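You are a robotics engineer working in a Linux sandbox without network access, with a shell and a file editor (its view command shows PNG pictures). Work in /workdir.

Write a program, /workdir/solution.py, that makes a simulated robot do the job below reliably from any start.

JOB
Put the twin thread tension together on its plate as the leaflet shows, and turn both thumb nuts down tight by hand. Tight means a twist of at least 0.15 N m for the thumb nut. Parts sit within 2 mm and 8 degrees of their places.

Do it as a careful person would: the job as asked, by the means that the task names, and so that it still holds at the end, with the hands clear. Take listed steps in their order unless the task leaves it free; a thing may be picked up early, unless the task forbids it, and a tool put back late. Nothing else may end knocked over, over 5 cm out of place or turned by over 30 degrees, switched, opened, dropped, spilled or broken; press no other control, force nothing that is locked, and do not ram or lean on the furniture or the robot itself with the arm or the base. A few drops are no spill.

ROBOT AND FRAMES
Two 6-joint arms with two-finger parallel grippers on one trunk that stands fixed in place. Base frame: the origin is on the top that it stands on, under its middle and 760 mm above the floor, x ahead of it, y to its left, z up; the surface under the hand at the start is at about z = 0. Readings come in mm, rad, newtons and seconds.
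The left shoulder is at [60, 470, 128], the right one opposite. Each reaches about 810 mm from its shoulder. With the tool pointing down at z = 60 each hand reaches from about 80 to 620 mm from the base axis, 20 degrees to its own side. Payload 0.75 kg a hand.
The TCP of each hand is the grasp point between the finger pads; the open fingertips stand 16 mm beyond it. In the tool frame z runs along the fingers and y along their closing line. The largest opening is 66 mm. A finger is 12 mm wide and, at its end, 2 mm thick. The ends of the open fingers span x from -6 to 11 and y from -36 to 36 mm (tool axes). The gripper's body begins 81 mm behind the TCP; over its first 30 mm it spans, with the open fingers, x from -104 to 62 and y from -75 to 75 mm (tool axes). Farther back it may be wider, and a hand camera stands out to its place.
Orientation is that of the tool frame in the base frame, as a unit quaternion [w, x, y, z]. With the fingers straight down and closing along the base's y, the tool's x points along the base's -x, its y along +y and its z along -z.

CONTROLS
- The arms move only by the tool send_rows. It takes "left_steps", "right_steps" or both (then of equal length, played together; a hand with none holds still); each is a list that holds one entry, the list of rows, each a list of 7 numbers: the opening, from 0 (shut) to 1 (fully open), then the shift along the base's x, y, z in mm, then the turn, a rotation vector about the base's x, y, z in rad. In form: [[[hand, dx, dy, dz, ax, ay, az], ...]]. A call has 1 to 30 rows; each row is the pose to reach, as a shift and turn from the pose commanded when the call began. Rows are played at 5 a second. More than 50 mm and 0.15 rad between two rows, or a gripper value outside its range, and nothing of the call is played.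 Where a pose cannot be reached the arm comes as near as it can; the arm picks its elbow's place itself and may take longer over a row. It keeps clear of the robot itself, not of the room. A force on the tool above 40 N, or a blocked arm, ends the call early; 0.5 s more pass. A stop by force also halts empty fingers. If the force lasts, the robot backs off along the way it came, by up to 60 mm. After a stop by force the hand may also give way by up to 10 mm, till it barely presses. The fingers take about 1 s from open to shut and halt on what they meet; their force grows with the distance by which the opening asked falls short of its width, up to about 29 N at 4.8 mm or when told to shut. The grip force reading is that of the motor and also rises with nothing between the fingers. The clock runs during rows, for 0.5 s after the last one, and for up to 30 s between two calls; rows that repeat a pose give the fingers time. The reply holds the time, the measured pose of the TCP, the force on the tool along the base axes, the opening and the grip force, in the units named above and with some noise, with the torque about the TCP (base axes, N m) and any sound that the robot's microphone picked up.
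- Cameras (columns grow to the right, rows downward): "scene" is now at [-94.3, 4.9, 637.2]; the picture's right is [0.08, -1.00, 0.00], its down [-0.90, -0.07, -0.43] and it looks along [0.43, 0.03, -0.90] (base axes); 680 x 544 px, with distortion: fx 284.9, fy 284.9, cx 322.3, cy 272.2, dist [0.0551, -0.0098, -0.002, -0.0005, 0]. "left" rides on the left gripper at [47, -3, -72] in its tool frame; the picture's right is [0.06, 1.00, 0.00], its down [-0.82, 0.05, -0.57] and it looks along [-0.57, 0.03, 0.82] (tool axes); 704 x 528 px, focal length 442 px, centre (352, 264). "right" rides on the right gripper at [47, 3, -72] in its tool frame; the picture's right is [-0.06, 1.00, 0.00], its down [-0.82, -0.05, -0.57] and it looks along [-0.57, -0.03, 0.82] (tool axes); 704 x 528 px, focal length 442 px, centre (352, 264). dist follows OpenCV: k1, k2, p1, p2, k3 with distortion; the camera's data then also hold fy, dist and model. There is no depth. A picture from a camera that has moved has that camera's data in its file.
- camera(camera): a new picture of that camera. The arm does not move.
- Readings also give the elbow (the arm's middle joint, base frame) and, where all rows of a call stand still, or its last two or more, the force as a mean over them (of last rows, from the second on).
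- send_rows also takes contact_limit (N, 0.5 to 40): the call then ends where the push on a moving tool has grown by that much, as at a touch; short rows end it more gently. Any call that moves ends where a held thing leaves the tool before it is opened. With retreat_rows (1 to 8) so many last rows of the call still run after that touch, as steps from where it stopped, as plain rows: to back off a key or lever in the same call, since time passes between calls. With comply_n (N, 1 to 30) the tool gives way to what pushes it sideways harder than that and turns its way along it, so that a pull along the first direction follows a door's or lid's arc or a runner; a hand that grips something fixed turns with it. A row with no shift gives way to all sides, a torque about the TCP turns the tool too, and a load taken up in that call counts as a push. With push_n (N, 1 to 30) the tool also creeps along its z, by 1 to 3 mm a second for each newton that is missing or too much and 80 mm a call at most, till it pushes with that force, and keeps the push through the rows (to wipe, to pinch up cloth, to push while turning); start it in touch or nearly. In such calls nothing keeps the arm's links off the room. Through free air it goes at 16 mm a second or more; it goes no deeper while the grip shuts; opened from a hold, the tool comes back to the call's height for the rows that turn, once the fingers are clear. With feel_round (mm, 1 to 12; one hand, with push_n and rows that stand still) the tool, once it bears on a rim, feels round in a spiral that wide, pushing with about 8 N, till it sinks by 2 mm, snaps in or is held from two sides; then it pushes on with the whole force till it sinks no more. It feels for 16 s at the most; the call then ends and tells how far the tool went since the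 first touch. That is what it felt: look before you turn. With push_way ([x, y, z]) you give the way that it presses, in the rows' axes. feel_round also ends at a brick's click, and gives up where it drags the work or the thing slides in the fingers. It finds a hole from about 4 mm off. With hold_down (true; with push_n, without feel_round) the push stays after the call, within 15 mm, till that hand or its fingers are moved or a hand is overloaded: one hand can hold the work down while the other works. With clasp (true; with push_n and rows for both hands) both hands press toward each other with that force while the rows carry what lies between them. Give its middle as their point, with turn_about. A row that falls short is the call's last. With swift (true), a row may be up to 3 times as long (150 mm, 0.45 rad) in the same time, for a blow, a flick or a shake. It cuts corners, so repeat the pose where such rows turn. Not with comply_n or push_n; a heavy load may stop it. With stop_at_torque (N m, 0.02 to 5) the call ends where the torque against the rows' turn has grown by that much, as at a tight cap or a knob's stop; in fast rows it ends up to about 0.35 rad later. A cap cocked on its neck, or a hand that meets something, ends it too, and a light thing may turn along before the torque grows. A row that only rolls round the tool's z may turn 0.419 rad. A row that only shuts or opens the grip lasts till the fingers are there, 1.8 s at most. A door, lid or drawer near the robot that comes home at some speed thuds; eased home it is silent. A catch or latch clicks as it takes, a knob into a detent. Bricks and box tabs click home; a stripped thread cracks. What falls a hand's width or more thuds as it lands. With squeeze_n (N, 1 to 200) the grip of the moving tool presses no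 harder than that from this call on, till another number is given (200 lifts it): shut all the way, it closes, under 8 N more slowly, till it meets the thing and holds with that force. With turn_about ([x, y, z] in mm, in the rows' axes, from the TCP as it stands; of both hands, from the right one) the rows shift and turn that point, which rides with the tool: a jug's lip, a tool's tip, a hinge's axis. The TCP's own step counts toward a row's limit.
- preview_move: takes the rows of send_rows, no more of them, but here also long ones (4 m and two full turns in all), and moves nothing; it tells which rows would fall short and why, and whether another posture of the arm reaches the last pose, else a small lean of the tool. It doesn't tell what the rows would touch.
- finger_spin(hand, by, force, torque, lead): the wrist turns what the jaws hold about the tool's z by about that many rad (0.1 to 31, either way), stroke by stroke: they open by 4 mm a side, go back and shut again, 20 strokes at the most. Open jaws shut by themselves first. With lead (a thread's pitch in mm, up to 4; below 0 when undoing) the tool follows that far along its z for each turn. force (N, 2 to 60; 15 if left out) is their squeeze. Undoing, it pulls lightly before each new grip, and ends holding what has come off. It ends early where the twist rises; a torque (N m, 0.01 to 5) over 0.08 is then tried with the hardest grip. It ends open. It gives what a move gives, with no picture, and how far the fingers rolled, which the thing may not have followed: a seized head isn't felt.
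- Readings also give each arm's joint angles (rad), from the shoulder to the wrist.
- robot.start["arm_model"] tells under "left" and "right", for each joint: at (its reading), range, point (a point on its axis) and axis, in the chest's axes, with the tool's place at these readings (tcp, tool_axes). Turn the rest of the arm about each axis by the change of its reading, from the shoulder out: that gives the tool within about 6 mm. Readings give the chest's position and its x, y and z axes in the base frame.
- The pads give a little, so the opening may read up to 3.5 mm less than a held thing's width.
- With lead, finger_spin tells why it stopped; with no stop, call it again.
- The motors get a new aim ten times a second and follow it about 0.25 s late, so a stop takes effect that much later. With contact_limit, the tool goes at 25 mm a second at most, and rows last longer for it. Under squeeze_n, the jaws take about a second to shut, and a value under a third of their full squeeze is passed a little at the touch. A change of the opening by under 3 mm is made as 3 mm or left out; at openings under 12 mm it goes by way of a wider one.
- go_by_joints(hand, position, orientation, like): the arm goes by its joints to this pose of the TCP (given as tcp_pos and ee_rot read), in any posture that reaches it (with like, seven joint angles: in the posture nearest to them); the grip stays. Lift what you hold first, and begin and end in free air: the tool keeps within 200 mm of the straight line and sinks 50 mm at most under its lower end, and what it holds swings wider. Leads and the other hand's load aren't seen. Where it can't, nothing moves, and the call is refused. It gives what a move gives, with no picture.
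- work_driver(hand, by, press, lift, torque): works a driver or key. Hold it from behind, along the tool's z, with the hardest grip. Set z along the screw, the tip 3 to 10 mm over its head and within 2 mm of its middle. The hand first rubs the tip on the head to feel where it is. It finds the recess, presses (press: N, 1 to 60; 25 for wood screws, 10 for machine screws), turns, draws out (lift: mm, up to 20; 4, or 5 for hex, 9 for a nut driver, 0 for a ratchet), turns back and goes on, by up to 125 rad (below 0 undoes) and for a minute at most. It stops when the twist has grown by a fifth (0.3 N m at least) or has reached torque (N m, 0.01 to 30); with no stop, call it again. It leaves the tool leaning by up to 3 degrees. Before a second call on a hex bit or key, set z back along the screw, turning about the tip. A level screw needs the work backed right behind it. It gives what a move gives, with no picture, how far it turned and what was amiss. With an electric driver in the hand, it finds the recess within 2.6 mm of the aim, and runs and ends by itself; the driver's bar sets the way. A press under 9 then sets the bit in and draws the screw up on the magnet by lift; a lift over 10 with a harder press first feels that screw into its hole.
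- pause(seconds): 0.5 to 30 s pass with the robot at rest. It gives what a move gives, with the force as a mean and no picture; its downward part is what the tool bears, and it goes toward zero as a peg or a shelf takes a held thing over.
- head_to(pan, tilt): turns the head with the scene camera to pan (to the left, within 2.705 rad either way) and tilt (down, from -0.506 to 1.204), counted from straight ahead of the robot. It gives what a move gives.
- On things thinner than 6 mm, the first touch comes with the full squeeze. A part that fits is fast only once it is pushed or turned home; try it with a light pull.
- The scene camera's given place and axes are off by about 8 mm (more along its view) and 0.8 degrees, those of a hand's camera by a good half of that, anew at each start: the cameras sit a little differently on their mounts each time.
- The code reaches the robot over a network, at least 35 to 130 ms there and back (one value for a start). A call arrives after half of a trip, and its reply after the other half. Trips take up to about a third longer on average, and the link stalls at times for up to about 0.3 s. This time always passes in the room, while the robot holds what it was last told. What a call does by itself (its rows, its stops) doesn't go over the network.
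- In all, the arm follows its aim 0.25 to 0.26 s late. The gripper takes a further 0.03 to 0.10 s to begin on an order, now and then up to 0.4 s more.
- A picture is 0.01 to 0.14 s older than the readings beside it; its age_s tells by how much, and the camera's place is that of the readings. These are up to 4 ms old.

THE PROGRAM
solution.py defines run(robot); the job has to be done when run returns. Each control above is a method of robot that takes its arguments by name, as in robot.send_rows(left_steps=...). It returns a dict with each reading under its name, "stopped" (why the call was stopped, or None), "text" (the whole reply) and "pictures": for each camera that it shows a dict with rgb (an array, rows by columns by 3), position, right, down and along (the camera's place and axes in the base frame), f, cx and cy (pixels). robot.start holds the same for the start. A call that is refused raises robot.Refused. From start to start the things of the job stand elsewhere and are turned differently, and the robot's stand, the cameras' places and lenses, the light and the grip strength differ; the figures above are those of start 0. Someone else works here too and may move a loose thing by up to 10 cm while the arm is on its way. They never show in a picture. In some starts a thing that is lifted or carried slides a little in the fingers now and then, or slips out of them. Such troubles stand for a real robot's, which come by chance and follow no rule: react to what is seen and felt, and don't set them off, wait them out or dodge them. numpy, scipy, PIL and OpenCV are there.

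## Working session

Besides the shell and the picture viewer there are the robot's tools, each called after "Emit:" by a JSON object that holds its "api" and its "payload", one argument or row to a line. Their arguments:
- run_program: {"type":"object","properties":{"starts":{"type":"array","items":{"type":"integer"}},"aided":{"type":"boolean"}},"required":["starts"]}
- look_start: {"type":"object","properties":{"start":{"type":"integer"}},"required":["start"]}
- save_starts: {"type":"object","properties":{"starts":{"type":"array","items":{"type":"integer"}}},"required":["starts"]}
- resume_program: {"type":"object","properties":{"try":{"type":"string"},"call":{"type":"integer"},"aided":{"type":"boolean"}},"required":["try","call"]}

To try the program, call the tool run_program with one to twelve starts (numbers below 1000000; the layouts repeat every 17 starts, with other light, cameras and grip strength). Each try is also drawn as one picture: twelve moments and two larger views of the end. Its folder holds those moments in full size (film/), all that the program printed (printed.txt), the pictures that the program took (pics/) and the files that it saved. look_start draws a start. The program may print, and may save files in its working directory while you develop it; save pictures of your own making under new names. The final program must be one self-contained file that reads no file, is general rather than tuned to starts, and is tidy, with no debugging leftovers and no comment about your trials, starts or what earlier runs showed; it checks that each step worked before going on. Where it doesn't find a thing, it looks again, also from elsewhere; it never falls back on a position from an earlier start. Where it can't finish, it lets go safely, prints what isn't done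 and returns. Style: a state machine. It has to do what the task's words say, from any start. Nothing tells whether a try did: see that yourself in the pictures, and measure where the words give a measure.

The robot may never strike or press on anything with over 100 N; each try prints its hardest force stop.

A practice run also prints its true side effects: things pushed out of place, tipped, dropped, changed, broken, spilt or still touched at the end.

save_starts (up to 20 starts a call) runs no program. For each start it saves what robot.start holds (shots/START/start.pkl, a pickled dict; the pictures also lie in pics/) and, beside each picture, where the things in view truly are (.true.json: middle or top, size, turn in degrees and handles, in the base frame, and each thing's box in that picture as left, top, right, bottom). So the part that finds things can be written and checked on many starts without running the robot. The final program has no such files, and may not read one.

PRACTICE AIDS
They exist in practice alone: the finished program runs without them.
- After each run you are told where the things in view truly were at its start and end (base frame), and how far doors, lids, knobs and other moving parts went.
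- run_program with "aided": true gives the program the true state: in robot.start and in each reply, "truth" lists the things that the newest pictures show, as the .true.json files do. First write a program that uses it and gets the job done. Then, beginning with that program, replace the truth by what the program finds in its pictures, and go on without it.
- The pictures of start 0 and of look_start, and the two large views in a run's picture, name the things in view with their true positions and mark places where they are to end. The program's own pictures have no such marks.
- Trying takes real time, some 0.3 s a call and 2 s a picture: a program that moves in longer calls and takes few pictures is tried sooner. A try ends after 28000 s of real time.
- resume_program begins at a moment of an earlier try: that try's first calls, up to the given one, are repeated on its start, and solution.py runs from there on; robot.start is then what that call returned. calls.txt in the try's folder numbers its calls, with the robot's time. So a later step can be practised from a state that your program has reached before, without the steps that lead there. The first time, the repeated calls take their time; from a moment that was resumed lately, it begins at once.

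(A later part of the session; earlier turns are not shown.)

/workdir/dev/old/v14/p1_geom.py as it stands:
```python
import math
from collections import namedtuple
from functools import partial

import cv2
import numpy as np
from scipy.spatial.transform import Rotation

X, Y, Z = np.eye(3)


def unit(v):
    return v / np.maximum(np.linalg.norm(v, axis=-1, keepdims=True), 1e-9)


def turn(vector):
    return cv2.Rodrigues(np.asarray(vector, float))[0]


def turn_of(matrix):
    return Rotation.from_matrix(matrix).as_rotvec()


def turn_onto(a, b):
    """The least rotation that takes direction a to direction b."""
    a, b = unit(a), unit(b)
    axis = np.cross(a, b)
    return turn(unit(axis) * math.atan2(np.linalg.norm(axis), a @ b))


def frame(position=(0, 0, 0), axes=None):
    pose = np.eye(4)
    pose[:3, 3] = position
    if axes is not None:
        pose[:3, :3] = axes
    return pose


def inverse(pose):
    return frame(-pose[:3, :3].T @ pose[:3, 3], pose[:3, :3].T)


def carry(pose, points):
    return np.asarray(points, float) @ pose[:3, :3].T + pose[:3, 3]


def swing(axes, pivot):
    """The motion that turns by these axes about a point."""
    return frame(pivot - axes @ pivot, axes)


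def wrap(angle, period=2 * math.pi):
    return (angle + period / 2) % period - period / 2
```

```bash
cd /workdir; ls dev; wc -l dev/p*.py dev/x3.py; cat dev/build.sh; cat dev/p7_job.py
```

```text
build.sh
calib.py
common.py
e1.py
e10.py
e2.py
e3.py
e4.py
e5.py
e6.py
e7.py
e8.py
e9.py
kin.py
margins.py
mkresume.py
mont.py
old
p1_geom.py
p2_edges.py
p3_models.py
p4_scene.py
p5_arm.py
p7_job.py
p9_debug.py
plot.py
r_state.py
resume.py
runs.py
show.py
t_board.py
t_coil.py
t_drop.py
t_fit.py
t_found.py
t_peg.py
t_scene.py
t_top.py
tr.sh
viz.py
x1.py
x2.py
x3.py
xlib.py
   55 dev/p1_geom.py
  246 dev/p2_edges.py
  151 dev/p3_models.py
   76 dev/p4_scene.py
  236 dev/p5_arm.py
  491 dev/p7_job.py
  106 dev/p9_debug.py
   25 dev/plot.py
   47 dev/x3.py
 1433 total
#!/bin/bash
cd /workdir/dev; cat p1_geom.py p2_edges.py p3_models.py p4_scene.py p5_arm.py "$@" > ../solution.py; python -c "import ast;ast.parse(open('/workdir/solution.py').read())"


# ---------------------------------------------------------------- the job

FIRM_TWIST = 0.22
Block = namedtuple('Block', 'pose half radius top')


class Missing(Trouble):
    """A thing was looked for and not found."""


class Unreachable(Trouble):
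    """No pose of the hand gets at a place."""


def sure(fit, what, least=0.6, trouble=Trouble):
    if fit.share < least:
        raise trouble(f'{what} is not where it was expected')
    return fit.pose


def tilt(pose):
    return math.acos(np.clip(pose[2, 2], -1, 1))


def askew(axis, tool):
    """How far the fingers are from pointing down this axis; a slanting jaw counts most."""
    return math.acos(np.clip(-tool[:3, 2] @ axis, -1, 1)) + 2 * abs(tool[:3, 1] @ axis)


def apart(a, b):
    return math.hypot(a[0] - b[0], a[1] - b[1])


def gap_to(block, points):
    """How far the points stay from an upright box with rounded corners."""
    aside = np.maximum(np.abs(carry(inverse(block.pose), points)[:, :2]) - block.half, 0)
    return np.maximum(np.linalg.norm(aside, axis=1) - block.radius, points[:, 2] - block.top).min()


class Station:
    """A stud, the arm on its side, and what that arm knows of the things around it."""

    def __init__(self, robot, name, side):
        self.name, self.side, self.arm = name, side, Arm(robot, name, side)
        self.tip = stud_foot(side) + (STUD_TIP - SLAB_TOP) * Z
        self.rest = np.array([220.0, side * 370, 200])
        self.stack, self.pegged = [], []
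        self.plate = self.board = self.shift = None

    @property
    def seat(self):
        return stud_foot(self.side) + Z * sum(kind.height for kind, _ in self.stack)


class Job:
    """The state machine. Each state is a method that returns the next state, or None at the end."""
    TRIES, MISSES = 9, 4
    HEAD_POSES = ((0, 1.12), (0.15, 1.04), (-0.15, 1.2))
    LEANS = (0, 0.2, -0.2, 0.35, -0.35, 0.55, -0.55, -0.7)

    def __init__(self, robot):
        self.robot = robot
        self.stations = [Station(robot, 'left', 1), Station(robot, 'right', -1)]
        self.steps = [(kind, station) for kind in LEAFLET_ORDER for station in self.stations]
        self.view = self.floor = self.grip = None
        self.begin_step()

    def begin_step(self):
        self.kind, self.station = self.steps[0]
        self.arm, self.part, self.earlier = self.station.arm, frame(self.station.rest), None
        self.troubles, self.misses, self.free_twists, self.tight = 0, 0, [], False

    def run(self):
        state = self.prepare
        while state:
            try:
                state = state()
            except (Trouble, self.robot.Refused) as trouble:
                self.misses += isinstance(trouble, Missing)
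                state = self.try_again(trouble, self.retreat)
        for kind, station in self.steps:
            print(f'Not done: a {kind.name} is not in its place on the {station.name} stud.')

    def try_again(self, why, state):
        """Counts a failed try. Once the tries are spent, the only way on is the retreat."""
        print(f'{self.station.name} {self.kind.name}: {why}')
        self.troubles += 1
        if self.troubles > self.TRIES + 3:
            return None
        return self.retreat if self.spent else state

    @property
    def spent(self):
        return self.troubles >= self.TRIES or self.misses >= self.MISSES

    @property
    def slant(self):
        """The turn of the hand by which each new try looks from another side."""
        return self.station.side * (0, -0.35, 0.35)[self.troubles % 3]

    def outline(self, eye):
        return part_outline(self.kind, eye)

    def plate_outline(self, eye, added=()):
        return plate_outline(eye, [*added, *(part for station in self.stations for part in station.stack)])

    def holds(self):
        return self.arm.opening == 0 and -6 < self.arm.width - 2 * self.kind.radius < 2

    # -- choosing a pose for the hand

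    def blocks(self, place, floor):
        """The things that stand higher than floor, but for the peg or stud at place."""
        plate = self.station.plate
        blocks, posts = [Block(plate, (40, 95), 0, 8), Block(plate, (22, 63), 12, SLAB_TOP)], []
        for station in self.stations:
            stud = plate @ frame(station.seat)
            posts += [Block(stud, 0, STUD_RADIUS, STUD_TIP), Block(stud, 0, PAD.radius, station.seat[2])]
            if station.board is not None:
                blocks.append(Block(station.board, 62, 0, 8))
                posts += [Block(station.board @ frame(peg), 0, 12, PEG_SEAT + SPRING.height) for peg in PEGS]
        blocks += [post for post in posts if apart(post.pose[:, 3], place) > 10]
        return [block for block in blocks if block.top > floor + 4]

    def reach_for(self, place, point, misfit, aside=0, floor=0, clear_to=0):
        """The pose with the most room and the least misfit that has a point of the tool at place.

        The camera's line of sight needs room as well. Leaflets are taken to lean back from just
        behind the plate, or from x = clear_to."""
        arm, blocks = self.arm, self.blocks(place, floor)
        sight = np.linspace(arm.mount[:3, 3], point, 20)[:-3]
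        hand = np.vstack([hand_points(2 * self.kind.radius + 16), sight])
        leaflet = max(self.station.plate[0, 3] + 75, clear_to)
        out = unit((place - arm.chain.shoulder) * (1, 1, 0))
        outward, rated = math.atan2(out[1], out[0]), []
        for lean, yaw in product(self.LEANS, outward + np.arange(-20, 21) * 0.15):
            pose = fingers_down(place, yaw, point, lean)
            points = carry(pose, hand)
            room = min(25, np.min((leaflet + 0.49 * points[:, 2] - points[:, 0])[:-len(sight)]),
                       *(gap_to(block, points) for block in blocks))
            if room > -1 and -2.8 < arm.side * yaw < 1.8:
                rated.append((room - 3 * abs(yaw - outward - aside - self.slant) - 60 * misfit(pose), pose))
        for margin in (8, 2):
            nearer = frame(-margin * out)
            for _, pose in sorted(rated, key=lambda item: -item[0]):
                if arm.can_move(raised(pose), pose, nearer @ pose, nearer @ raised(pose)):
                    return pose
        raise Unreachable('the hand cannot get at it')

    # -- finding things

    def prepare(self):
        for station in self.stations:
            station.arm.anchor()
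        return self.park

    def park(self):
        """Takes the hands clear of the work and out of the scene camera's way."""
        self.grip = None
        for station in self.stations:
            station.arm.opening = FULL_OPENING
            if np.linalg.norm(station.arm.pose[:3, 3] - station.rest) > 25:
                station.arm.hop(fingers_down(station.rest))
        return self.survey if self.steps and not self.spent else None

    def survey(self):
        pan, down = self.HEAD_POSES[self.misses % 3]
        self.robot.head_to(pan=pan, tilt=down)
        self.view = TopView(self.robot.camera(camera='scene')['pictures']['scene'])
        self.earlier = self.earlier or self.view
        return self.find_plate if self.station.plate is None else self.find_boards

    def find_plate(self):
        station, arm = self.station, self.arm
        if self.troubles:
            arm.move(fingers_down(station.rest, self.slant))
        arm.calibrate()
        plates = self.view.plates()
        if not plates:
            raise Missing('the plate is not in view')
        arm.move(fingers_down(carry(plates[0], 0.6 * station.tip * Y + 175 * Z), self.slant, (-25, 0, 0)))
        fit = arm.look().fit(self.plate_outline, plates[0], (20, 15, 0.08), 150 * Z, 130)
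        station.plate = arm.learn(sure(fit, 'the plate', trouble=Missing))
        station.shift = (station.plate - plates[0])[:3, 3] * (1, 1, 0)
        return self.find_boards

    def find_boards(self):
        for board in self.view.boards()[::-1]:
            board = frame(self.station.shift) @ board
            on_right = (inverse(self.station.plate) @ board)[1, 3] < 0
            self.stations[int(on_right)].board = board
        return self.search if self.kind is NUT else self.read_board

    def read_board(self):
        """Looks what the pegs carry. A part that they lack is searched for before the next is taken."""
        station, arm = self.station, self.arm
        if station.board is None:
            raise Missing('the peg board is not in view')
        arm.move(fingers_down(station.board[:3, 3] + 170 * Z, self.slant - 1.2 * station.side, (-45, 0, 0)))
        shot = arm.look()
        fit = shot.fit(board_outline, station.board, (15, 12, 0.06), 150 * Z, 130)
        board, parts = sure(fit, 'the peg board', trouble=Missing), []
        for peg in PEGS:
            fits = {kind: shot.fit(partial(part_outline, kind), board @ frame(peg), (1.5, 1.5, 0.005))
                    for kind in (PAD, DISC, SPRING)}
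            shares = {kind: fit.share for kind, fit in fits.items() if fit.share > 0.6 and fit.score > 35}
            if shares:
                parts.append((max(shares, key=shares.get), peg))
        station.board = arm.learn(shot.fit(partial(board_outline, parts=parts), board, (5, 5, 0.03)).pose)
        station.pegged = [(kind, station.board @ frame(peg)) for kind, peg in parts]
        wanted = [index for index, (kind, _) in enumerate(parts) if kind is self.kind]
        if len(wanted) < self.steps.count(self.steps[0]):
            return self.search
        self.part, self.floor = station.pegged.pop(wanted[0])[1], 8
        return self.take

    def likely_places(self):
        """Where the scene shows a change or a nut; then all around the part's last known place."""
        station, view = self.station, self.view

        def in_front(places):
            return [place for place in places if place[0] < station.plate[0, 3] + 160 and abs(place[1]) < 450]

        places = in_front(view.changes(self.earlier))[:4]
        if self.kind is NUT:
            tips = carry(station.plate, [other.tip for other in self.stations]) - station.shift
            tips = at_height(tips, view.eye, view.LEVEL)
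            nuts = [place for place in view.nuts() if min(apart(place, tip) for tip in tips) > 30]
            places += sorted(nuts[:len(self.steps)], key=lambda place: -station.side * place[1])
        around = sorted(np.mgrid[-180:181:60, -180:181:60, :1].reshape(3, -1).T, key=np.linalg.norm)
        around = [step for step in around if np.linalg.norm(step) <= 90 * min(self.misses, 2)]
        return [place + station.shift for place in places] + in_front(self.part[:3, 3] * (1, 1, 0) + around)

    def look_down_on(self, place, aside):
        """A picture from above a place, with the parts on the studs and pegs left out."""
        self.arm.hop(self.reach_for(place, (-45, 0, 145), partial(askew, Z), aside))
        shot = self.arm.look()
        for station in self.stations:
            stack = [(kind, self.station.plate @ frame(foot)) for kind, foot in station.stack]
            for kind, pose in stack + station.pegged:
                shot.block(carry(pose, part_hull(kind)))
        return shot

    def can_rest(self, pose):
        """Whether a loose part can lie at this pose: on the plate's top, on a peg or lower down."""
        station, middle = self.station, carry(pose, self.kind.height / 2 * Z)
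        x, y, _ = np.abs(carry(inverse(station.plate), middle))
        if lowest(self.kind, pose) > SLAB_TOP - 10:
            return x < 42 and y < 83 and math.hypot(x, y - STUD_APART / 2) > 12
        if lowest(self.kind, pose) > PEG_SEAT - 7:
            return station.board is not None and min(apart(peg, middle) for peg in carry(station.board, PEGS)) < 12
        return x > 28 or y > 69

    def recognise(self, place):
        """The part's pose, if two views agree that it lies near a place, whichever way up."""
        kind, middle = self.kind, self.kind.height / 2 * Z
        shot, matches = self.look_down_on(place, 1.2 * self.station.side), []
        for floor, axes in product((3, PEG_SEAT + 2, SLAB_TOP + 2), attitudes(kind)):
            guess = frame(at_height(place[None], self.view.eye, floor - self.view.LEVEL)[0], axes) @ frame(-middle)
            merit, pose = find_part(shot, kind, lifted(guess, floor - lowest(kind, guess)))
            if merit and self.can_rest(pose):
                matches.append((merit, pose))
        if not matches:
            return None
        matches.sort(key=lambda match: -match[0])
        shot, best, found = self.look_down_on(carry(matches[0][1], middle), 0), 0, None
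        for merit, first in matches[:12]:
            again, pose = find_part(shot, kind, first)
            change = np.sum((carry(pose - first, middle) / 18) ** 2 + ((pose - first)[:3, 2] / 0.3) ** 2)
            merit *= again * math.exp(-change)
            if merit > best and change < 3 and self.can_rest(pose):
                best, found = merit, pose
        return frame(found[:3, 3]) if best and tilt(found) < 0.15 else found

    def search(self):
        for place in self.likely_places():
            with suppress(Unreachable):
                part = self.recognise(place)
                if part is not None:
                    self.part, self.floor = part, lowest(self.kind, part)
                    return self.take
        raise Missing('it is not to be found')

    # -- taking a part

    def take(self):
        kind, arm, waist = self.kind, self.arm, self.kind.waist * Z
        room_below = carry(self.part, waist)[2] - self.floor
        pinch = np.array([PINCH_X, 0, FINGERTIP - np.clip(room_below - 4.5, 2, 6)])
        grasp = self.reach_for(carry(self.part, waist), pinch, partial(askew, self.part[:3, 2]),
                               floor=self.floor, clear_to=self.part[0, 3] + 30)
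        wobble = 0.06 if self.troubles else 0.005

        def at_part(short):
            return frame(carry(self.part, waist) - carry(grasp, pinch + short * Z)) @ grasp

        arm.opening = 2 * kind.radius + 16
        arm.hop(at_part(42))
        self.part = sure(arm.look().fit(self.outline, self.part, (5, 4, wobble), waist, 40), 'it')
        arm.settle(at_part(4), pinch, 2, 3, 4)
        self.part = sure(arm.look().fit(self.outline, self.part, (3, 3, wobble), waist), 'it')
        if room_below < 4:
            arm.settle(at_part(4), pinch, 1, 2, 4)
            arm.settle(at_part(0), pinch, 4, 3, 0.8, tries=4)
            arm.ease(0.5)
        else:
            arm.settle(at_part(0), pinch, 1.3 if kind is NUT else 0.8, 2.5, 2)
        self.close_on_part()
        self.grip = inverse(arm.pose) @ self.part
        self.see_grip(arm.look(), (2, 2, 0.03))
        arm.move(lifted(arm.pose, 20), step=5)
        return self.bring

    def close_on_part(self):
        self.arm.set_fingers(0, squeeze_n=12 if self.kind is PAD else 200)
        if not self.holds():
            raise Trouble('the fingers did not close on it')

    def see_grip(self, shot, slide):
        """Measures how the part sits in the fingers."""
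        fit = shot.fit(self.outline, self.arm.pose @ self.grip, slide, self.kind.height * Z)
        self.part = sure(fit, 'it', 0.5)
        self.grip = inverse(self.arm.pose) @ self.part

    # -- putting it on its stud

    def over_stud(self, height):
        """The tool's pose that holds the part upright on the stud's axis, this far above the tip."""
        plate, pose = self.station.plate, fingers_down(np.zeros(3))
        pose = frame(axes=turn_onto((pose @ self.grip)[:3, 2], plate[:3, 2])) @ pose
        return frame(carry(plate, self.station.tip + height * Z) - carry(pose, self.grip[:3, 3])) @ pose

    def see_plate(self, shot, slack):
        """Measures the plate past the part; gives the part's pose from the tip of the stud."""
        station = self.station
        shot.block(carry(self.part, part_hull(self.kind)))
        station.plate = sure(shot.fit(self.plate_outline, station.plate, slack, station.tip), 'the plate', 0.5)
        return inverse(station.plate @ frame(station.tip)) @ self.part

    def compare(self, slack=(1.5, 1.5, 0.006), slide=(2, 2, 0.05)):
        """Looks at the held part and the plate; gives the part's pose from the tip of the stud."""
        shot = self.arm.look()
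        self.see_grip(shot, slide)
        return self.see_plate(shot, slack)

    def bring(self):
        if tilt(fingers_down(np.zeros(3)) @ self.grip) > 0.45:
            return self.set_down
        self.arm.hop(self.over_stud(28))
        self.compare((5, 5, 0.02), (3, 3, 0.1))
        return self.thread

    def thread(self):
        """Steers the part's hole over the tip of the stud by sight and lowers it on."""
        arm = self.arm
        arm.settle(self.over_stud(7), self.grip[:3, 3], 1.5, 4, 4)
        part, stalls = self.compare(), 0
        for _ in range(26):
            height, aside = part[2, 3], np.linalg.norm(part[:2, 3])
            if height < -2.2 and aside < 1.5:
                return self.start_nut if self.kind is NUT else self.lower
            if tilt(part) > 0.2 or aside > 5 or stalls > 5:
                break
            if aside > (1.0 if stalls == 0 else 0.5) and (height > 1 or stalls > 1):
                arm.nudge([BASE, WRIST], [0, 1], -part[:2, 3], self.grip[:3, 3])
            else:
                arm.nudge([SHOULDER], [2], [min(3.5 - height, -3)], self.grip[:3, 3])
            part = self.compare()
            stalls = stalls + 1 if height - 0.4 < part[2, 3] < 1 else 0
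        raise Trouble('it did not go onto the stud')

    def lower(self):
        station, arm = self.station, self.arm
        place = carry(station.plate, station.seat + max(FINGERTIP - self.grip[2, 3] + 6, 3) * Z)
        arm.move(frame(place - carry(arm.pose, self.grip[:3, 3])) @ arm.pose, step=4)
        self.see_grip(arm.look(), (2, 2, 0.05))
        if self.part[2, 3] > carry(station.plate, station.tip)[2] - 5:
            raise Trouble('it does not slide down the stud')
        arm.let_go(2 * self.kind.radius + 14)
        return self.check

    def check(self):
        """Looks from aside whether the part is on the stud, and whether it sits in its place."""
        station, arm, kind, seat = self.station, self.arm, self.kind, self.station.seat
        arm.move(raised(arm.pose), step=12)
        arm.opening = FULL_OPENING
        if kind is NUT:
            arm.anchor()
        arm.move(fingers_down(carry(station.plate, station.tip + 40 * Z), self.slant, (-20, 0, 0)))
        shot, outline = arm.look(), partial(self.plate_outline, added=[(kind, seat)])
        station.plate = sure(shot.fit(outline, station.plate, (3, 3, 0.015), station.tip, 30), 'the plate')
        self.grip, self.floor = None, seat[2]
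        for rise in np.arange(-1, (station.tip - seat)[2], 6):
            fit = shot.fit(self.outline, station.plate @ frame(seat + rise * Z), (0.5, 3, 0.03))
            self.part, part = fit.pose, inverse(station.plate @ frame(seat)) @ fit.pose
            print('SEATED', station.name, kind.name, part[:3, 3], round(tilt(part), 2), round(fit.share, 2), file=OUT)
            if fit.share < 0.55 or part[2, 3] < -1.6:
                continue
            if part[2, 3] < 2.5 and tilt(part) < 0.14 and (self.tight or kind is not NUT):
                return self.advance
            return self.try_again('it is not home', self.start_nut if kind is NUT else self.take)
        self.free_twists, self.tight = [], False
        raise Trouble('it is not on the stud')

    def advance(self):
        self.station.stack.append((self.kind, self.station.seat))
        self.steps.pop(0)
        if self.steps:
            self.begin_step()
        return self.park

    # -- turning a nut down

    def start_nut(self):
        self.arm.let_go(44)
        self.grip = frame((0, 0, FINGERTIP + 1), np.diag([-1.0, 1, -1]))
        self.free_twists = [0.06]
        return self.run_down

    def run_down(self):
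        """One stroke: grips the nut and turns it by half a turn, or until it resists."""
        station, arm = self.station, self.arm
        if len(self.free_twists) > 24:
            raise Trouble('it does not run down the thread')
        shot = arm.look()
        self.part = sure(shot.fit(self.outline, self.part, (3, 3, 0.03), NUT.height * Z), 'it')
        height = self.see_plate(shot, (3, 3, 0.015))[2, 3]
        gap = height + (station.tip - station.seat)[2]
        print('NUT gap', round(gap, 2), (inverse(arm.pose) @ self.part)[:3, 3], self.free_twists[-1:], file=OUT)
        arm.settle(self.over_stud(height), self.grip[:3, 3], 1.8, 5, 3.5)
        arm.ease(0.6 if gap > 4.5 else 0.2)
        arm.roll(-1.5)
        self.close_on_part()
        try:
            arm.roll(3, step=0.4 if gap > 1.4 else 0.11, stop_at_torque=FIRM_TWIST)
        except Trouble:
            if gap > 1.4:
                raise
            return self.tighten
        self.free_twists.append(arm.twist)
        arm.set_fingers(40)
        arm.roll(-1.5)
        return self.run_down

    def tighten(self):
        """Leans on the nut until the twist exceeds that of the free strokes by enough."""
        arm, needed = self.arm, FIRM_TWIST + np.median(self.free_twists)
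        for _ in range(12):
            arm.roll(0.015)
            print('TWIST', round(arm.twist, 3), round(needed, 3), arm.angles[ROLL], file=OUT)
            self.tight = arm.twist > needed
            if self.tight:
                break
        arm.let_go(40)
        return self.check

    # -- when a step has failed

    def retreat(self):
        """Lifts the hand clear, with the part if it still holds it, and picks up the thread again."""
        station, arm = self.station, self.arm
        if self.free_twists or not self.holds():
            arm.let_go(min(max(arm.width + 10, 2 * self.kind.radius + 16), FULL_OPENING))
        arm.move(raised(arm.pose), step=12)
        arm.anchor()
        if self.grip is None:
            return self.park
        self.part = arm.pose @ self.grip
        if self.holds():
            return self.set_down if self.spent or self.troubles % 3 == 0 else self.bring
        at_stud = apart(self.part[:, 3], carry(station.plate, station.tip)) < 35
        return self.check if at_stud and not self.spent else self.park

    def set_down(self):
        """Stands the part on the bare table, as near to upright as the hand can turn it."""
        arm, station = self.arm, self.station
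        place = self.view.free_place(np.array([150, station.side * 200, 10])) + station.shift
        pose = self.reach_for(place + 10 * Z, self.grip[:3, 3], lambda tool: tilt(tool @ self.grip))
        tips = carry(pose, np.vstack([finger_corners(arm.width, side) for side in (1, -1)]))
        pose = lifted(pose, 1 - min(lowest(self.kind, pose @ self.grip), tips[:, 2].min()))
        arm.hop(lifted(pose, 15))
        arm.settle(pose, self.grip[:3, 3], 6, 3, 2, tries=3)
        arm.let_go(2 * self.kind.radius + 16)
        self.part, self.grip = arm.pose @ self.grip, None
        return self.try_again('it is set down to be taken anew', self.retreat)


def run(robot):
    Job(robot).run()
```

```bash
cd /workdir; cat dev/p1_geom.py dev/p2_edges.py dev/p3_models.py
```

```text
import math
from collections import namedtuple
from contextlib import suppress
from functools import partial
from itertools import product

import cv2
import numpy as np
from scipy.spatial.transform import Rotation

X, Y, Z = np.eye(3)


def unit(v):
    return v / np.maximum(np.linalg.norm(v, axis=-1, keepdims=True), 1e-9)


def turn(vector):
    return cv2.Rodrigues(np.asarray(vector, float))[0]


def turn_of(matrix):
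    return Rotation.from_matrix(matrix).as_rotvec()


def turn_onto(a, b):
    """The least rotation that takes direction a to direction b."""
    a, b = unit(a), unit(b)
    axis = np.cross(a, b)
    return turn(unit(axis) * math.atan2(np.linalg.norm(axis), a @ b))


def frame(position=(0, 0, 0), axes=None):
    pose = np.eye(4)
    pose[:3, 3] = position
    if axes is not None:
        pose[:3, :3] = axes
    return pose


def inverse(pose):
    return frame(-pose[:3, :3].T @ pose[:3, 3], pose[:3, :3].T)


def carry(pose, points):
    return np.asarray(points, float) @ pose[:3, :3].T + pose[:3, 3]


def swing(axes, pivot):
    """The motion that turns by these axes about a point."""
    return frame(pivot - axes @ pivot, axes)


def wrap(angle, period=2 * math.pi):
    return (angle + period / 2) % period - period / 2


# ---------------------------------------------------------------- outlines
# An outline is an array with a row for each edge point: place (3), tangent (3, anticlockwise as
# the eye sees it), the radius of the rounding, and the tint (3) by which inside exceeds outside.

def edge_points(points, tangents, tint, radius=0.0):
    rows = np.zeros((len(points), 10))
    rows[:, :3], rows[:, 3:6], rows[:, 6], rows[:, 7:] = points, tangents, radius, tint
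    return rows


def edge_line(a, b, tint, radius=0.0, step=2.0):
    a, b = np.array(a, float), np.array(b, float)
    count = max(1, int(np.linalg.norm(b - a) / step))
    share = (np.arange(count) + 0.5) / count
    return edge_points(a + share[:, None] * (b - a), unit(b - a), tint, radius)


def edge_circle(centre, radius, tint, count=48):
    angle = np.arange(count) * 2 * math.pi / count
    out = np.stack([np.cos(angle), np.sin(angle), 0 * angle], axis=1)
    return edge_points(centre + radius * out, np.cross(Z, out), tint)


def faces_eye(rows, eye, slope=0.0):
    """How squarely the wall under each level edge point faces the eye."""
    wall = unit(np.cross(rows[:, 3:6], Z) + slope * Z)
    return np.sum(wall * unit(eye - rows[:, :3]), axis=1)


def edge_lathe(foot, profile, eye, tint, count=48):
    """The silhouette of a turned shape about the z axis; its profile lists (radius, height)."""
    rings = [edge_circle(foot + height * Z, radius, tint, count) for radius, height in profile]
    reach, rows = eye - foot, []
    fronts = [np.full(count, reach[2] < profile[0][1])]
    for ring, (low, bottom), (high, top) in zip(rings, profile, profile[1:]):
        slope = (low - high) / (top - bottom)
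        fronts.append(faces_eye(ring, eye, slope) > 0)
        graze = (low - slope * (reach[2] - bottom)) / max(math.hypot(reach[0], reach[1]), 1e-6)
        for side in (1, -1) if abs(graze) < 0.97 and top - bottom > 6 else ():
            out = turn(Z * (math.atan2(reach[1], reach[0]) + side * math.acos(graze))) @ X
            ends = [foot + low * out + bottom * Z, foot + high * out + top * Z]
            rows.append(edge_line(*ends[::side], tint, step=1.5))
    fronts.append(np.full(count, reach[2] > profile[-1][1]))
    for ring, below, above in zip(rings, fronts, fronts[1:]):
        ring[below, 3:6] *= -1
        rows.append(ring[below != above])
    return np.vstack(rows)


def edge_slab(half, corner, bottom, top, eye, tint, bevel=0.0, step=2.5):
    """The silhouette of a level slab with rounded corners."""
    a, b = half[0] - corner, half[1] - corner
    hubs = np.array([[a, b, 0], [-a, b, 0], [-a, -b, 0], [a, -b, 0]])
    arc = edge_circle(np.zeros(3), corner - bevel, tint, 4 * max(1, round(corner / 1.6)))
    rows = []
    for k, quarter in enumerate(np.split(arc, 4)):
        quarter[:, :3] += hubs[k]
        out = (corner - bevel) * (turn(Z * k * math.pi / 2) @ Y)
        rows += [quarter, edge_line(hubs[k] + out, hubs[(k + 1) % 4] + out, tint, step=step)]
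    rows = np.vstack(rows)
    rows[:, 2], rows[:, 6] = top - bevel, bevel
    rows[faces_eye(rows, eye) > 0, 2] = bottom + bevel
    return rows


def at_height(points, eye, height):
    """Where the lines of sight through these points cross a level plane."""
    share = (height - eye[2]) / (points[:, 2] - eye[2])
    return eye + share[:, None] * (points - eye)


def behind_post(points, eye, foot, radius, height):
    """Which points an upright cylinder hides."""
    hidden = np.zeros(len(points), bool)
    for level in foot[2] + np.linspace(0, height, 2 + int(height / 3)):
        near = np.linalg.norm(at_height(points, eye, level)[:, :2] - foot[:2], axis=1) < radius
        hidden |= near & (points[:, 2] < level + 0.5)
    return hidden


# ---------------------------------------------------------------- fitting outlines to pictures

FAINT_EDGE = 3.0
Fit = namedtuple('Fit', 'pose share score')


def peaks(score, size, least=-np.inf):
    """The rows and columns of the local maxima of an array, highest first."""
    found = np.argwhere((score > least) & (score == cv2.dilate(score, np.ones((size, size)))))
    return found[np.argsort(-score[tuple(found.T)])]


def camera_pose(picture):
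    axes = np.array([picture['right'], picture['down'], picture['along']], float).T
    return frame(picture['position'], turn(turn_of(axes)))


class Shot:
    """A picture from a hand camera at a given pose, in which known outlines are measured."""

    def __init__(self, picture, camera):
        self.rgb, self.camera, self.f = picture['rgb'].astype(np.float32), camera, picture['f']
        self.centre = np.array([picture['cx'], picture['cy']]) - 0.5
        self.blocked = np.zeros(self.rgb.shape[:2], bool)
        self.gain = 200 / max(np.percentile(self.rgb[::4, ::4, 1], 85), 40)

    def project(self, seen):
        return self.f * seen[:, :2] / np.maximum(seen[:, 2:], 1) + self.centre

    def pixels(self, points):
        return self.project(carry(inverse(self.camera), points))

    def slid(self, pose, pixel, by):
        """The pose, swung about the eye so that what shows at a pixel moves by so many pixels."""
        rays = [self.camera[:3, :3] @ (*(at - self.centre), self.f) for at in (pixel, pixel + by)]
        return swing(turn_onto(*rays), self.camera[:3, 3]) @ pose

    def region(self, points, margin=1):
        """The mask of what the hull of these points covers, with a margin in pixels."""
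        hull = cv2.convexHull(np.clip(self.pixels(points), -4000, 4000).astype(np.int32))
        mask = cv2.fillConvexPoly(np.zeros(self.blocked.shape, np.uint8), hull, 1)
        return cv2.polylines(mask, [hull], True, 1, 2 * margin) > 0

    def block(self, points):
        """Leaves what the hull of these points covers out of all fits."""
        self.blocked |= self.region(points, 5)

    def stripes(self, way):
        """How clearly each pixel lies among fine stripes that run across a direction, 0 to 1."""
        grey = cv2.GaussianBlur(self.rgb[..., 1] * self.gain / 80, (0, 0), 0.8)
        right, down = cv2.Sobel(grey, -1, 1, 0), cv2.Sobel(grey, -1, 0, 1)
        along, across = (np.minimum(*(cv2.dilate(sign * slope, np.ones((7, 7))) for sign in (1, -1)))
                         for slope in (way[0] * right + way[1] * down, way[1] * right - way[0] * down))
        return (np.clip(along - across / 2, 0, 1) * ~self.blocked).astype(np.float32)

    def clear(self, pixels, border=3):
        height, width = self.blocked.shape
        u, v = np.round(pixels[..., 0]).astype(int), np.round(pixels[..., 1]).astype(int)
        inside = (u >= border) & (u < width - border) & (v >= border) & (v < height - border)
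        return inside & ~self.blocked[np.clip(v, 0, height - 1), np.clip(u, 0, width - 1)]

    def colours(self, pixels):
        return cv2.remap(self.rgb, pixels.astype(np.float32), None, cv2.INTER_LINEAR,
                         borderMode=cv2.BORDER_REPLICATE)

    def lay(self, outline, pose):
        """An outline's points in the camera's frame, their pixels, outward normals and tints."""
        pose = inverse(self.camera) @ pose
        rows = outline(inverse(pose)[:3, 3])
        points = carry(pose, rows[:, :3])
        out = unit(np.cross(points, rows[:, 3:6] @ pose[:3, :3].T))
        points = points + rows[:, 6:7] * out
        return points, self.project(points), unit(out[:, :2]), rows[:, 7:]

    def steps(self, pixels, normals, tints, reach):
        """The offset and strength of the best edge along each normal; no tint means any."""
        along = np.arange(-reach - 1.5, reach + 1.6, 0.5)
        line = pixels[:, None] + along[:, None] * normals[:, None]
        across = normals[:, None, ::-1] * (1.2, -1.2)
        profile = sum(self.colours(line + k * across) for k in (-1, 0, 1)) * self.gain / 3
        drop = profile[:, :-4] - profile[:, 4:]
        strength = np.where(tints.any(axis=1)[:, None], np.einsum('nsc,nc->ns', drop, tints),
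                            np.linalg.norm(drop, axis=2) / 1.7)
        before, here, after = strength[:, :-2], strength[:, 1:-1], strength[:, 2:]
        crests = (here >= before) & (here > after) & self.clear(line[:, 3:-3])
        liking = np.sqrt(np.maximum(here, 0)) * crests * np.exp(-0.7 * (along[3:-3] / reach) ** 2)
        best = np.arange(len(pixels)), liking.argmax(axis=1)
        bend = np.minimum(before[best] - 2 * here[best] + after[best], -1e-6)
        offset = along[3:-3][best[1]] + np.clip(0.25 * (before[best] - after[best]) / bend, -0.3, 0.3)
        return offset, np.where(liking[best] > 0, here[best], 0)

    def refine(self, outline, pose, expected, slack, pivot, reaches):
        """Draws an outline from pose onto the nearest edges, held to expected by its slack."""
        stiffness = np.diag(np.repeat(slack, (2, 1, 3)) ** -2.0)
        for reach in reaches:
            points, pixels, normals, tints = self.lay(outline, pose)
            seen = self.clear(pixels)
            if seen.sum() < 8:
                return Fit(pose, 0.0, 0.0)
            points, pixels, normals = points[seen], pixels[seen], normals[seen]
            offset, strength = self.steps(pixels, normals, tints[seen], reach)
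            trust = np.clip((strength - FAINT_EDGE) / 25, 0, 1)
            pull = np.column_stack([normals * self.f, np.sum(normals * (self.centre - pixels), axis=1)])
            pull = pull / points[:, 2:] @ self.camera[:3, :3].T
            slope = np.hstack([pull, np.cross(carry(self.camera, points) - pivot, pull)])
            gone = pose @ inverse(expected)
            gone = np.concatenate([carry(gone, pivot) - pivot, turn_of(gone[:3, :3])])
            step = np.zeros(6)
            for scale in np.geomspace(reach, max(reach / 4, 0.7), 5):
                weight = trust / (1 + ((offset - slope @ step) / scale) ** 2) ** 2
                step = np.linalg.solve(slope.T * weight @ slope + stiffness,
                                       slope.T * weight @ offset - stiffness @ gone)
            pose = frame(step[:3]) @ swing(turn(step[3:]), pivot) @ pose
        miss = np.abs(offset - slope @ step)
        share = np.mean((miss < 1.2) & (strength > FAINT_EDGE + 2))
        strain = gone @ stiffness @ gone
        return Fit(pose, share * (strain < 40), np.sum(np.sqrt(trust) * np.exp(-miss ** 2)) - 0.2 * strain)

    def fit(self, outline, expected, slack, pivot=(0, 0, 0), reach=0):
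        """The best fit of an outline that is expected at a pose, give or take its slack.

        The slack is (mm aside, mm in height, rad about the pivot). With a reach (pixels), the
        outline is also sought that far from where it is expected."""
        dice = np.random.default_rng(0)

        def near(pose, aside, height, twist):
            return [frame(a * (aside, aside, height)) @ pose @ swing(turn(twist * b), pivot)
                    for a, b in [np.zeros((2, 3)), *dice.normal(size=(12, 2, 3))]]

        def refined(starts, reaches):
            return [self.refine(outline, start, expected, slack, carry(expected, pivot), reaches)
                    for start in starts]

        starts = near(expected, *np.multiply(slack, 0.6))
        starts = self.search(outline, starts, reach) if reach else starts
        fits = refined(starts + [expected], (12, 9, 6, 4, 2.5, 2)) + refined([expected], (3, 2.5, 2))
        best = max(fits, key=lambda fit: fit.score)
        return max(refined(near(best.pose, 0.3, 0.3, 0.5 * slack[2]), (6, 4, 2.5, 2, 2)) + [best],
                   key=lambda fit: fit.score)

    def search(self, outline, poses, reach):
        """Slides the outline at each pose over the picture; returns poses at which it matches."""
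        small = cv2.GaussianBlur(cv2.resize(self.rgb, None, fx=0.25, fy=0.25,
                                            interpolation=cv2.INTER_AREA), (0, 0), 0.8)
        span = int(reach / 4)
        slopes = np.stack([cv2.Sobel(small, -1, 1, 0), cv2.Sobel(small, -1, 0, 1)]) * self.gain / 8
        slopes[:, self.blocked[2::4, 2::4]] = 0
        slopes = np.pad(slopes, ((0, 0), (2 * span, 2 * span), (2 * span, 2 * span), (0, 0)))
        ranks = []
        for pose in poses:
            _, pixels, normals, tints = self.lay(outline, pose)
            score = np.zeros((2 * span + 1,) * 2, np.float32)
            cells = np.round((pixels - 1.5) / 4).astype(int) + span
            for (u, v), normal, tint in zip(cells, normals.tolist(), tints.astype(np.float32)):
                patch = slopes[:, max(v, 0):v + 2 * span + 1, max(u, 0):u + 2 * span + 1]
                if min(u, v) >= 0 and patch.shape[1:3] == score.shape:
                    drop = -normal[0] * patch[0] - normal[1] * patch[1]
                    match = drop @ tint if tint.any() else np.linalg.norm(drop, axis=2) / 1.7
                    score += match / (np.abs(match) + 5)
            middle = np.median(pixels, axis=0)
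            ranks.append([(score[v, u], self.slid(pose, middle, 4 * (np.array([u, v]) - span)))
                          for v, u in peaks(score, 5)[:5]])
        best = sorted((rank[0] for rank in ranks[1:]), key=lambda item: -item[0])[:7]
        return [pose for _, pose in ranks[0] + best]


# ---------------------------------------------------------------- the shapes of things (mm)

ANY, DARK, RED, BLUE = (0, 0, 0), (-0.33, -0.33, -0.33), (0.2, -1, 0), (-0.6, -0.5, 0.2)
CREAM, GREEN, WOOD = (0.9, 0.3, -0.5), (-0.7, -0.2, 0), (0.7, 0, -0.9)
STEEL, CHROME = (-0.9, -0.3, 0.6), (-0.7, 0, 0.7)

SLAB_TOP, THREAD_START, STUD_TIP, STUD_RADIUS, STUD_APART = 45.8, 76.3, 88.4, 2.95, 72
PEG_SEAT, PEG_APART, HOLE_RADIUS = 22, 70, 3.5
FINGERTIP, PINCH_X, FULL_OPENING = 16, 3.4, 66

Kind = namedtuple('Kind', 'name radius height waist')
PAD, DISC = Kind('felt pad', 17, 4, 2), Kind('tension disc', 15, 4, 2)
SPRING, NUT = Kind('tension spring', 12, 22, 2), Kind('thumb nut', 14.5, 15, 7.5)
LEAFLET_ORDER = (PAD, DISC, DISC, SPRING, NUT)
PEGS = [np.array([x * PEG_APART / 2, y * PEG_APART / 2, PEG_SEAT]) for x in (1, -1) for y in (1, -1)]


def stud_foot(side):
    return np.array([0, side * STUD_APART / 2, SLAB_TOP])


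def near_arc(centre, radius, eye, count=48):
    """The half of a level rim that is seen over its own wall."""
    rim = edge_circle(centre, radius, ANY, count)
    return rim[faces_eye(rim, eye) > 0.15]


def part_outline(kind, eye, foot=np.zeros(3)):
    """The edges of a part whose axis runs along z and whose underside has its middle at foot."""
    top = foot + kind.height * Z
    above, below = unit(eye - top)[2] > 0.4, unit(eye - foot)[2] < -0.4
    if kind is NUT:
        rows = [edge_lathe(foot, ((14.4, 0), (14.5, 10.7), (13, 15)), eye, BLUE, 64)]
        if above:
            rows.append(near_arc(top, 13.15, eye, 64))
        if below:
            rows += [near_arc(foot, 14.4, eye, 64), edge_circle(foot, 3.2, ANY, 32)]
        return np.vstack(rows)
    if kind is PAD:
        rows = [edge_lathe(foot, ((kind.radius, 0), (kind.radius, kind.height)), eye, RED)]
    elif kind is DISC:
        rows = [edge_circle(top - 0.9 * Z, kind.radius, ANY), near_arc(foot + 0.55 * Z, kind.radius, eye)]
    elif above:
        rows = [edge_circle(top, 8.05, ANY, 40), near_arc(top - 1.7 * Z, 8.05, eye, 40),
                near_arc(foot + 1.6 * Z, kind.radius, eye), near_arc(foot, kind.radius, eye)]
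    else:
        rows = [edge_lathe(foot, ((12, 0), (12, 1.6), (8.05, 20.3), (8.05, 22)), eye, ANY),
                near_arc(foot, kind.radius, eye)]
        if not below:
            rows.append(near_arc(top - 1.7 * Z, 8.05, eye, 40))
    if above or below:
        rows.append(edge_circle(top if above else foot, HOLE_RADIUS, ANY, 16))
    return np.vstack(rows)


def attitudes(kind):
    """The ways in which a part may come to rest: upright, aslant, on its side or upside down."""
    tilts = [(0, 1), (0.4, 5)] + {SPRING: [(1.8, 14)], NUT: [(1.57, 12), (math.pi, 1)]}.get(kind, [])
    return [turn(Z * 2 * math.pi * k / count) @ turn(Y * angle) for angle, count in tilts for k in range(count)]


def part_hull(kind):
    ring = edge_circle(np.zeros(3), kind.radius, ANY, 16)[:, :3]
    return np.vstack([ring, ring * (0.7 if kind is SPRING else 1) + kind.height * Z])


def lowest(kind, pose):
    return carry(pose, part_hull(kind))[:, 2].min()


def find_coils(shot, pose, reach):
    """Slides a spring over the picture to where its coils show; gives the match and the pose."""
    hull = carry(pose, part_hull(SPRING))
    ends = np.split(hull, 2)
    nearer_end = min(ends, key=lambda ring: np.linalg.norm(ring.mean(axis=0) - shot.camera[:3, 3]))
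    coils = shot.region(hull) & ~shot.region(nearer_end)
    around = shot.region(hull, 10) & ~coils
    if coils.sum() < 100:
        return 0, pose
    foot, top = shot.pixels(np.mean(ends, axis=1))
    u, v, width, height = cv2.boundingRect((coils | around).astype(np.uint8))
    kernel = (coils / coils.sum() - around / around.sum())[v:v + height, u:u + width]
    window = np.pad(shot.stripes(unit(top - foot)), reach)[v:v + height + 2 * reach, u:u + width + 2 * reach]
    _, match, _, at = cv2.minMaxLoc(cv2.matchTemplate(window, kernel.astype(np.float32), cv2.TM_CCORR))
    return match, shot.slid(pose, foot, np.subtract(at, reach))


def find_part(shot, kind, guess, reach=80):
    """The merit and the pose of the best match for a part near a guess; no match has merit 0."""
    outline, middle = partial(part_outline, kind), kind.height / 2 * Z
    if kind is not SPRING:
        fit = shot.fit(outline, guess, (15, 2, 0.08), middle, reach)
        return fit.score * fit.share * (fit.share > 0.75 and fit.score > 35), fit.pose
    match, guess = find_coils(shot, guess, reach)
    if match < 0.35:
        return 0, guess
    fit = shot.fit(outline, guess, (1, 2, 0.08), middle)
    return fit.score * fit.share * match ** 2 * (fit.share > 0.55), fit.pose


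def unhidden(rows, eye, parts):
    """The edge points that none of these (kind, foot) parts hides."""
    for kind, foot in parts:
        rows = rows[~behind_post(rows[:, :3], eye, foot, kind.radius + 1.5, kind.height)]
    return rows


def board_outline(eye, parts=()):
    board = unhidden(edge_slab((62, 62), 1.51, 0, 8, eye, WOOD, 1.5, 3), eye, parts)
    return np.vstack([board] + [part_outline(kind, eye, foot) for kind, foot in parts])


def plate_outline(eye, parts=()):
    face = edge_slab((33.8, 74.85), 12.25, SLAB_TOP - 4.4, SLAB_TOP, eye, CREAM)
    below = np.abs(at_height(face[:, :3], eye, 8)[:, :2])
    face = face[(face[:, 2] > SLAB_TOP - 1) | (below < (38, 93)).all(axis=1)]
    base = edge_slab((39.7, 94.6), 1.51, 0, 8, eye, GREEN, 1.5, 3.5)
    base = base[(np.abs(at_height(base[:, :3], eye, SLAB_TOP)[:, :2]) > (36, 77)).any(axis=1)]
    rows = [face, base, edge_circle((0, 0, SLAB_TOP + 0.7), 4.5, STEEL, 20)]
    for side in (1, -1):
        axis = stud_foot(side) - SLAB_TOP * Z
        shank = edge_lathe(axis, ((STUD_RADIUS, SLAB_TOP), (STUD_RADIUS, THREAD_START)), eye, DARK, 16)
        thread = edge_lathe(axis, ((STUD_RADIUS, THREAD_START), (STUD_RADIUS, STUD_TIP - 1.5)), eye, STEEL, 24)
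        rows += [shank[shank[:, 2] < THREAD_START - 1], thread]
    return unhidden(np.vstack(rows), eye, parts)


def finger_corners(opening, side, rise=0):
    """The corners of a finger's section at this height over its tip, in the tool frame."""
    tip = np.array([[8.33, -0.05, 0], [8.33, 1.85, 0], [-1.47, 1.85, 0], [-1.47, -0.11, 0]])
    flare = np.array([[0.199, 0.103, -1], [0.199, 0.443, -1], [-0.366, 0.443, -1], [-0.366, 0.103, -1]])
    return (tip + rise * flare + (0, opening / 2, FINGERTIP)) * (1, side, 1)


def fingers_outline(opening):
    rows = []
    for side in (1, -1):
        tip, low, high, higher = (finger_corners(opening, side, rise) for rise in (0, 1.5, 22, 50))
        end = (tip[0] + 0.12 * (tip[3] - tip[0]), tip[3] + 0.08 * (tip[0] - tip[3]))
        for ends in ((high[1], low[1]), end, (low[3], higher[3])):
            rows.append(edge_line(*ends[::side], DARK, step=0.7))
    return np.vstack(rows)


def hand_points(opening):
    """Points on the fingers and on the gripper's body, in the tool frame."""
    fingers = [finger_corners(opening, side, rise) for side in (1, -1) for rise in range(0, 81, 10)]
    body = np.mgrid[-104:62:9j, -75:75:9j, -111:-81:2j].reshape(3, -1).T
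    return np.vstack(fingers + [body])
```

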